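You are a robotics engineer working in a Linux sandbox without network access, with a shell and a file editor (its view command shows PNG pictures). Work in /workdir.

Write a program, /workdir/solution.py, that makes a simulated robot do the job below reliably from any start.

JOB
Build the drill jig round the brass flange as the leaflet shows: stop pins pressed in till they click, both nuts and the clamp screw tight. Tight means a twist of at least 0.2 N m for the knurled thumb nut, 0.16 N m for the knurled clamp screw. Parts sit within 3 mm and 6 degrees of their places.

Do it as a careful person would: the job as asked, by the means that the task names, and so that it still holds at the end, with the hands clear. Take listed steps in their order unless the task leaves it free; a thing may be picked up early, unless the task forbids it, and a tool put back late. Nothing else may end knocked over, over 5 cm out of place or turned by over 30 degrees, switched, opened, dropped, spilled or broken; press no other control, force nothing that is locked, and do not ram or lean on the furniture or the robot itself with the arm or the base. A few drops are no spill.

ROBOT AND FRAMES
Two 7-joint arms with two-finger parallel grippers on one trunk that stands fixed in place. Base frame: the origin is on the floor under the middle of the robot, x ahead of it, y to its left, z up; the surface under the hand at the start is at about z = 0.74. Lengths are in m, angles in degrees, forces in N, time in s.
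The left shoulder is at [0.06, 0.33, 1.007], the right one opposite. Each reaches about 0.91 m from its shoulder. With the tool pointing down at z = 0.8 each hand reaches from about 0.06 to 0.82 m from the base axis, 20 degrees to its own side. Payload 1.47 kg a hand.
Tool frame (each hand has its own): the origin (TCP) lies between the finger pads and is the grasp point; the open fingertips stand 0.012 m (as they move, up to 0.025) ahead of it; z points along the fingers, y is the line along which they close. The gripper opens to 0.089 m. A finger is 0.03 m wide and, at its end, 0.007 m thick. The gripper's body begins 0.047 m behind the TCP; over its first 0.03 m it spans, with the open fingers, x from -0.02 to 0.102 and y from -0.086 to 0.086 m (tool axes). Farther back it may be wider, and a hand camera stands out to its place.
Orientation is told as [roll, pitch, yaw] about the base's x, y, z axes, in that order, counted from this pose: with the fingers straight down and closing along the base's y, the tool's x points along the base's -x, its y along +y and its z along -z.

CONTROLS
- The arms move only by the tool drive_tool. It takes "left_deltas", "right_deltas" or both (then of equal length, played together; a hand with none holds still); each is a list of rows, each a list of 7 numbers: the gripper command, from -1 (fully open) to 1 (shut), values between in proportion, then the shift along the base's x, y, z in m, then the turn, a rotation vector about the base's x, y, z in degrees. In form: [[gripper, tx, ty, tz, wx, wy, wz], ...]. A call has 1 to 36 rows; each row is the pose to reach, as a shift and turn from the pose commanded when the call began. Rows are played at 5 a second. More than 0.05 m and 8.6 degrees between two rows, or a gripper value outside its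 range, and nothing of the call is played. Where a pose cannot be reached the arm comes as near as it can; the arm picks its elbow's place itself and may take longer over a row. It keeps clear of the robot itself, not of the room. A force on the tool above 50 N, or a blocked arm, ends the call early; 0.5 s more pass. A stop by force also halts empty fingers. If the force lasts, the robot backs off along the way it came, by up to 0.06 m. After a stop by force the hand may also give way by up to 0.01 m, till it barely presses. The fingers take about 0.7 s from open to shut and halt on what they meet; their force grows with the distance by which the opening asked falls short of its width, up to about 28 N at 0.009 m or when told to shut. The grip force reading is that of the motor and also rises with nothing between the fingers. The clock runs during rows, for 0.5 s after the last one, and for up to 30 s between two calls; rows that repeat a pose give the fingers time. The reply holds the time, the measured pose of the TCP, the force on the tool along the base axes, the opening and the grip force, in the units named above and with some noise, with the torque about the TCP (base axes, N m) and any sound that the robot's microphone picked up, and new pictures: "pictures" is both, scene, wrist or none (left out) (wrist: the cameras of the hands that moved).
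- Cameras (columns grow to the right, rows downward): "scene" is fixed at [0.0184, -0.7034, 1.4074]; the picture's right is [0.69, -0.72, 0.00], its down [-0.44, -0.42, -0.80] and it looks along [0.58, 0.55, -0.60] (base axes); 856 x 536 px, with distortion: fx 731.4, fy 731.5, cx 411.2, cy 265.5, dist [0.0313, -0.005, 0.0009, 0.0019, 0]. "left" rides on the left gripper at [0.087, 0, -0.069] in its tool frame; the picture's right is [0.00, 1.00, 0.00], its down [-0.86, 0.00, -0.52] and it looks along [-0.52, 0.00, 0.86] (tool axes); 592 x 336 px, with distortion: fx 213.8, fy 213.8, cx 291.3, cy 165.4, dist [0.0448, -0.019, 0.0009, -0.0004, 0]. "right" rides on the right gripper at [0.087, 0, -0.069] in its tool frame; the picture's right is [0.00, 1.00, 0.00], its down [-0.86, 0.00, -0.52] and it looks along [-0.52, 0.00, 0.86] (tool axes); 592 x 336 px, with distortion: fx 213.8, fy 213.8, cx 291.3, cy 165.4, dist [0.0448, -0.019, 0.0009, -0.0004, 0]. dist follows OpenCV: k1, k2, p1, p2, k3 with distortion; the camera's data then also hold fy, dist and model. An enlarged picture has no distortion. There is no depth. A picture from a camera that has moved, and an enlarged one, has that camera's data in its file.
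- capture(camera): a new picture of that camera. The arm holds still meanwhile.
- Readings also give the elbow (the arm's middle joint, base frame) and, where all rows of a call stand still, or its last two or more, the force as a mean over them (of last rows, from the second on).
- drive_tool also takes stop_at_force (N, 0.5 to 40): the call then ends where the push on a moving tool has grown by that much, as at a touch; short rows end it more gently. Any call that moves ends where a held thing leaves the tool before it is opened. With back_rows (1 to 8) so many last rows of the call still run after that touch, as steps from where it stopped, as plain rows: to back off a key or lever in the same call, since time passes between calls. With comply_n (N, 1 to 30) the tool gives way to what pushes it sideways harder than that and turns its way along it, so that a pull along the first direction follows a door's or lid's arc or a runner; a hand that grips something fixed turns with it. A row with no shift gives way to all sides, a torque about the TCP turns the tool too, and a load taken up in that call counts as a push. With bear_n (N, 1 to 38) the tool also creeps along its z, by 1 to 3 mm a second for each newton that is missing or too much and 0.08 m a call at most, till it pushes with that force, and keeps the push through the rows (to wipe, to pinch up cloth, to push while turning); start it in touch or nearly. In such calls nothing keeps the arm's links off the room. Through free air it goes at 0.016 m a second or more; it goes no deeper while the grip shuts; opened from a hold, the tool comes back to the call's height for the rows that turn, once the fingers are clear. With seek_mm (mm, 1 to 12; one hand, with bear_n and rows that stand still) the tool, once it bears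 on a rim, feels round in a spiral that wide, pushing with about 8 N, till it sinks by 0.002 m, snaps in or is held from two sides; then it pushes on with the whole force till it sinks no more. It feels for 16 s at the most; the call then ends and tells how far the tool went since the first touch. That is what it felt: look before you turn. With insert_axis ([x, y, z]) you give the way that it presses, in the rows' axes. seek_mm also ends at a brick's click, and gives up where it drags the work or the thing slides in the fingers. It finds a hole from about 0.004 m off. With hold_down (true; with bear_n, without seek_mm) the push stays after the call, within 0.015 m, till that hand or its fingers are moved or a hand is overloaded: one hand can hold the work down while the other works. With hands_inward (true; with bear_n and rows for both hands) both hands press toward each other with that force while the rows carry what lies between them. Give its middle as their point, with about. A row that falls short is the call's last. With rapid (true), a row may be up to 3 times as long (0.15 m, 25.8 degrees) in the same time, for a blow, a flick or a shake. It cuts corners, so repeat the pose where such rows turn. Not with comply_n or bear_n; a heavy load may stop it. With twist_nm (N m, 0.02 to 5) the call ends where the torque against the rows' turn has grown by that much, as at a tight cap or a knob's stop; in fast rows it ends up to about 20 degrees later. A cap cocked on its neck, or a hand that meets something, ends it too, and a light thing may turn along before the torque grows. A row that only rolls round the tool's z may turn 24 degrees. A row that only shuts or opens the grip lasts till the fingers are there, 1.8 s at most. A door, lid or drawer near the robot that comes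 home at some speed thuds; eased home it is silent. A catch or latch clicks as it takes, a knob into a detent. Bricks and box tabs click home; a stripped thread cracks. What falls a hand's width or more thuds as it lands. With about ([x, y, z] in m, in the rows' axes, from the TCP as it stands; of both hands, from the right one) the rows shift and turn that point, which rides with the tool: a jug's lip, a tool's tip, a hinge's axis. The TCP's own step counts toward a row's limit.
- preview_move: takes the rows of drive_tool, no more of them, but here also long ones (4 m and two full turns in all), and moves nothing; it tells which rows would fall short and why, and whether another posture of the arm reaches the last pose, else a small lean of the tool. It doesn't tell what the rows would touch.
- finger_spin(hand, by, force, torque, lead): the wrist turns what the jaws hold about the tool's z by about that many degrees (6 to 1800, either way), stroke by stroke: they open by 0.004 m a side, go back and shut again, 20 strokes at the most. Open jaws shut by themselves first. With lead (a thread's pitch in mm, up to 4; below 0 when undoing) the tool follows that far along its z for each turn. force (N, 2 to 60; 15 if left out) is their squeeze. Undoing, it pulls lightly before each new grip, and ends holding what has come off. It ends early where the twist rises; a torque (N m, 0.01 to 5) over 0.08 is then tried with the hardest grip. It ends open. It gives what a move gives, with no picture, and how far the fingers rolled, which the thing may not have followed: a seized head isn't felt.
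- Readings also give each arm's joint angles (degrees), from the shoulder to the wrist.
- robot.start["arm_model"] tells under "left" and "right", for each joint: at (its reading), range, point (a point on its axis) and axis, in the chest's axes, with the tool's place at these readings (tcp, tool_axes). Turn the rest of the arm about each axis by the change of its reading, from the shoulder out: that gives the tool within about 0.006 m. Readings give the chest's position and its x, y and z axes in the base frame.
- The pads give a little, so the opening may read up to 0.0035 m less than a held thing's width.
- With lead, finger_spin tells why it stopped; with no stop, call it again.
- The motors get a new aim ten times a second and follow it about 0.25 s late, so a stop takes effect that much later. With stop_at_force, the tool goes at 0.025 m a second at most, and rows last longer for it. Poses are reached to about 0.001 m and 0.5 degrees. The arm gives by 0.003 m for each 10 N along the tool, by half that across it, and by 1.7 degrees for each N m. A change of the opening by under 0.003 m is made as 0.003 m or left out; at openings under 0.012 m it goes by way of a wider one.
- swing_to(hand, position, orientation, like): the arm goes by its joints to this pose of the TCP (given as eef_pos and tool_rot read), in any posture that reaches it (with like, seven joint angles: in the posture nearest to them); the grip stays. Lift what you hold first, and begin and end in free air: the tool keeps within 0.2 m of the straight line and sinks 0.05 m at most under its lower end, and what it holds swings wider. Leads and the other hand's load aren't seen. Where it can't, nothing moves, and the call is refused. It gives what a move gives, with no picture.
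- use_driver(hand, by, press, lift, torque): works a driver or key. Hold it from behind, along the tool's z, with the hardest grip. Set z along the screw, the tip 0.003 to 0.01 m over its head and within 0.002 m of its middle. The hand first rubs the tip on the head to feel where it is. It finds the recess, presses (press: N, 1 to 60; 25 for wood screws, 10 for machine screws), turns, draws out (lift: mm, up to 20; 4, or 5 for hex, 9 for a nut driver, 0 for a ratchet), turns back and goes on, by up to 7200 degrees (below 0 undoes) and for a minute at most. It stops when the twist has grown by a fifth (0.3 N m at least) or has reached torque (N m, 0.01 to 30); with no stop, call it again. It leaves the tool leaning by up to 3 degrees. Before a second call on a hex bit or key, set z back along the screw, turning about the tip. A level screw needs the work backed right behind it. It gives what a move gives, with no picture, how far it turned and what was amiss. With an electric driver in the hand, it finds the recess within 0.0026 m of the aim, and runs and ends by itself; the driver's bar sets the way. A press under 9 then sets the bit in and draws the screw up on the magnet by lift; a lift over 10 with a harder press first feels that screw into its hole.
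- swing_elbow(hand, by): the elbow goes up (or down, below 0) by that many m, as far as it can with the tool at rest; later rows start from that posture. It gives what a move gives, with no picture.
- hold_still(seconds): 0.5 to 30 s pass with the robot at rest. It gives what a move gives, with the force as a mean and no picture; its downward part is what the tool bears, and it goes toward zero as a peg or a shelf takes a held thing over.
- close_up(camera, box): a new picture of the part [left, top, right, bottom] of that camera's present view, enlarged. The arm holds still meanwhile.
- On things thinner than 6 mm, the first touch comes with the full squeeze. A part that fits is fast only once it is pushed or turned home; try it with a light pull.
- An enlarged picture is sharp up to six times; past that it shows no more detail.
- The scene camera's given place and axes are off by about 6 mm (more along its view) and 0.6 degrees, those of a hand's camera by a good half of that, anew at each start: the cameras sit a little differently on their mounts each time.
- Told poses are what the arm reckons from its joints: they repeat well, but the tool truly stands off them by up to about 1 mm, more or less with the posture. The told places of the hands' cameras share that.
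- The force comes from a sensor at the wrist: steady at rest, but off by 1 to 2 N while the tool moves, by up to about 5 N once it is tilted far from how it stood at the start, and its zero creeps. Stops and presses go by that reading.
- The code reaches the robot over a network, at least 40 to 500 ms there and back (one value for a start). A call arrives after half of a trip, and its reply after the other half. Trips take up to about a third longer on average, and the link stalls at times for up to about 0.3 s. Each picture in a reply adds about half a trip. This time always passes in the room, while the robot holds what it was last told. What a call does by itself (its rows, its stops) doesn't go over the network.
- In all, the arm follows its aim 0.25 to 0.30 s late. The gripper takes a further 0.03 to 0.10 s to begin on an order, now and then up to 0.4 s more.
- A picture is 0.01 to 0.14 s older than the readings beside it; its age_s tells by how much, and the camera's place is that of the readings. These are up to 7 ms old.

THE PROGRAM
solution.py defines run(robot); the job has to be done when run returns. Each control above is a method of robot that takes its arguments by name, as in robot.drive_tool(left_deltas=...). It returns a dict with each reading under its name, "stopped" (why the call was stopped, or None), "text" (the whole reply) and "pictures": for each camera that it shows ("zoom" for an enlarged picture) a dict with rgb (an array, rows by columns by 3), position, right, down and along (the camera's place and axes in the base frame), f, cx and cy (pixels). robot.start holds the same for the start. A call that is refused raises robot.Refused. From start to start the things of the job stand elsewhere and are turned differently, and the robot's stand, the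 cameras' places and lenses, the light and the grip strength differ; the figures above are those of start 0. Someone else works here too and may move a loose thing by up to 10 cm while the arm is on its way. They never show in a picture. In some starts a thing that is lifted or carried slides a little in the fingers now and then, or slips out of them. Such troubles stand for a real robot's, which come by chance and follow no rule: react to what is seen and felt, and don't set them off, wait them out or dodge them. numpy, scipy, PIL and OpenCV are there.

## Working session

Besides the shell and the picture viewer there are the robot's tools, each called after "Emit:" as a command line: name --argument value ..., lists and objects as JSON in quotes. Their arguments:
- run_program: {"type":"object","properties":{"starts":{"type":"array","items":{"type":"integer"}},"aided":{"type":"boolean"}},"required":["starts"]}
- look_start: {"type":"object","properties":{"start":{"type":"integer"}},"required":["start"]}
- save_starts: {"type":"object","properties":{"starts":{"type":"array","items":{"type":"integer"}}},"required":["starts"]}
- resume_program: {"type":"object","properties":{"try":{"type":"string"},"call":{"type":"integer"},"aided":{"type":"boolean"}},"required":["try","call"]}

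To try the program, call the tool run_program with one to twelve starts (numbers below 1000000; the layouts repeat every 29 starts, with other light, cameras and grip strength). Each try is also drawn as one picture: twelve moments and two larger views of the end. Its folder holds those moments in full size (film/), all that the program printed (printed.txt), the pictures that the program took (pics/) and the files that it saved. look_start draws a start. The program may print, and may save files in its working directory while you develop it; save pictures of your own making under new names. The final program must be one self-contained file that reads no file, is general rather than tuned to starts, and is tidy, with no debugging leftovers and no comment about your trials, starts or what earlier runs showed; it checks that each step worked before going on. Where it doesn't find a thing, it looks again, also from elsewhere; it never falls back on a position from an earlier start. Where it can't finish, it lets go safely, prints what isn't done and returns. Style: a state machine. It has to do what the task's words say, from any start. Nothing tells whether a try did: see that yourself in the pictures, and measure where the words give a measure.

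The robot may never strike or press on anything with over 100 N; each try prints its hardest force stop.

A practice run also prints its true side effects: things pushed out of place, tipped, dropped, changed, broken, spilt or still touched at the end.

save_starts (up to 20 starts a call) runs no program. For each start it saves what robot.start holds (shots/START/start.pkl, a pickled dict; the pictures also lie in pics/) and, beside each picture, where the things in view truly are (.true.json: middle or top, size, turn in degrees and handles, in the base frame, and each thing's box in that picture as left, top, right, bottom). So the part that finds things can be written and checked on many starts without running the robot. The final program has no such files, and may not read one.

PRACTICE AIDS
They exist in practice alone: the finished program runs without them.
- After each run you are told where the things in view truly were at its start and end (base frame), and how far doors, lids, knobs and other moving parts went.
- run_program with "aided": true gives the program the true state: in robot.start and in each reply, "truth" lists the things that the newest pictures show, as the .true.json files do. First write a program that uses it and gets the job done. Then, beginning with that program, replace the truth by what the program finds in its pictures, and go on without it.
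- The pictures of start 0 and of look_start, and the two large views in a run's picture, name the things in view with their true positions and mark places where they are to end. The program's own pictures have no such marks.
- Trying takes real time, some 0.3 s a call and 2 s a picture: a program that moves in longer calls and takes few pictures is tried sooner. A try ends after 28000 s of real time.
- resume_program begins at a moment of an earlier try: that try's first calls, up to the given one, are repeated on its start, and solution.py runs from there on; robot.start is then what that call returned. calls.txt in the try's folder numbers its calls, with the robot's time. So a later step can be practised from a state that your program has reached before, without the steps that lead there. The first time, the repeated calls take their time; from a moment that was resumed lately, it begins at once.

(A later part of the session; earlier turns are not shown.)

View /workdir/tmp/ends_027.png

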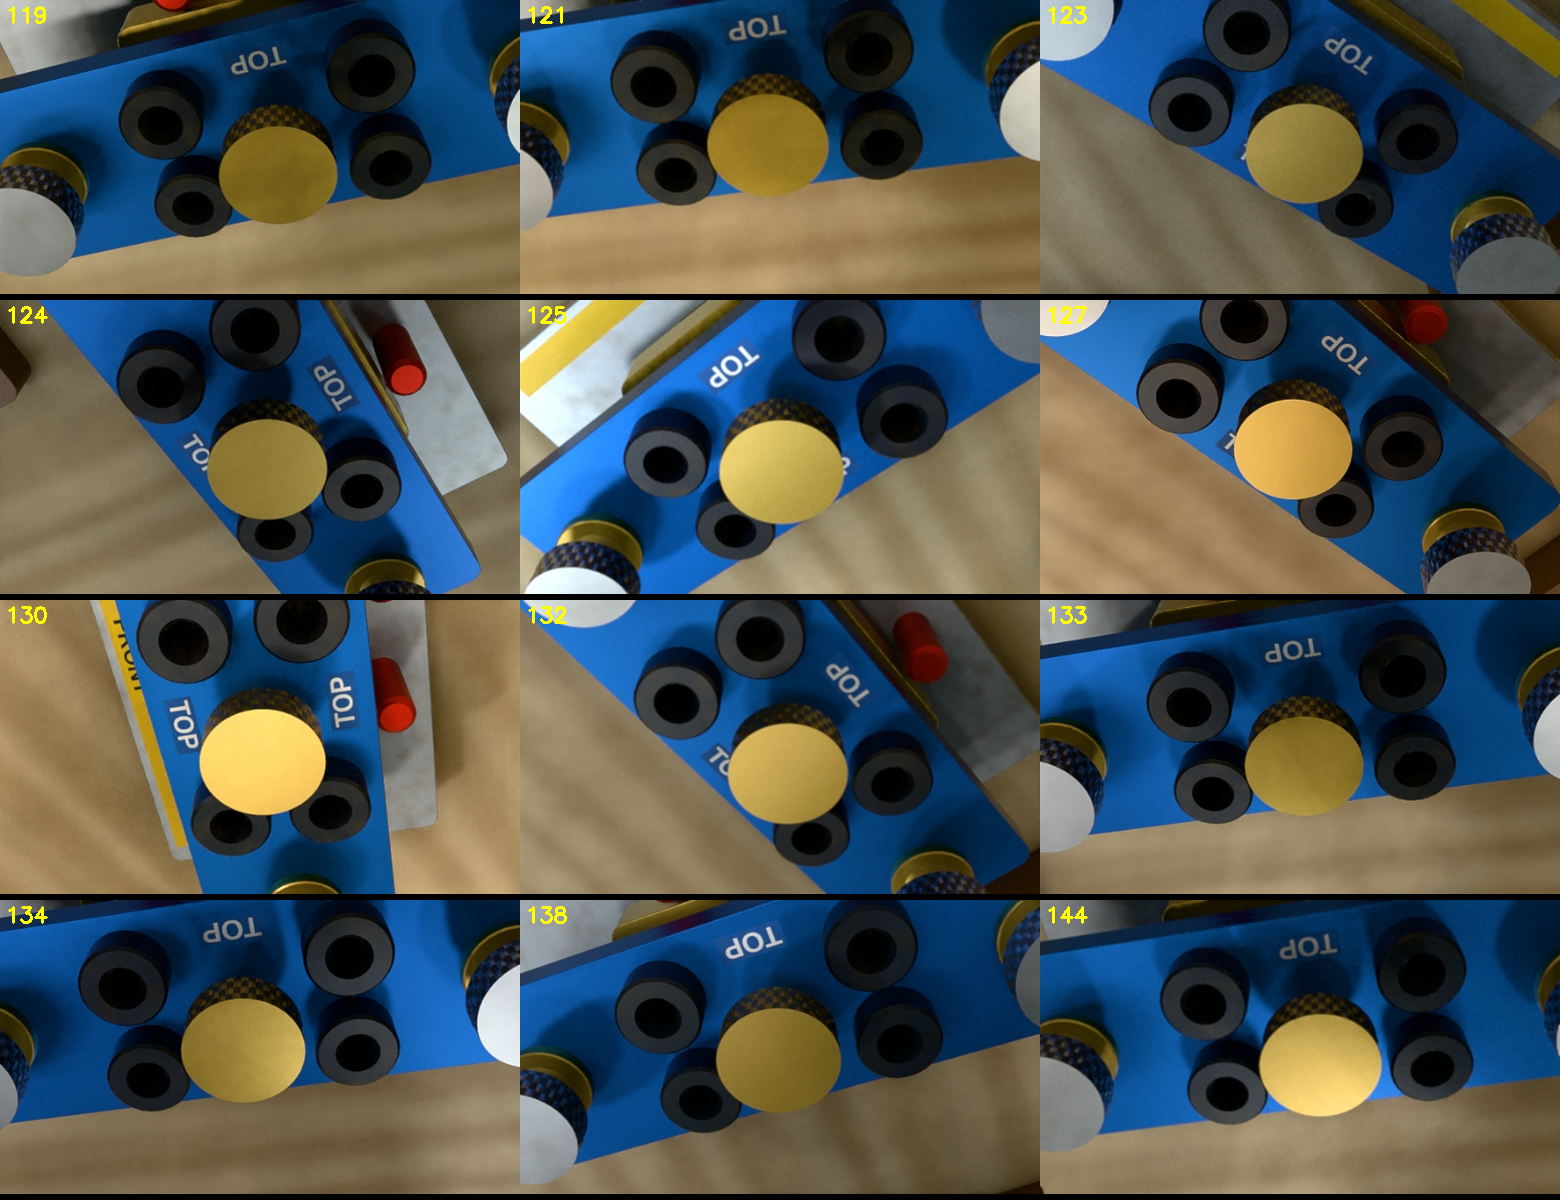

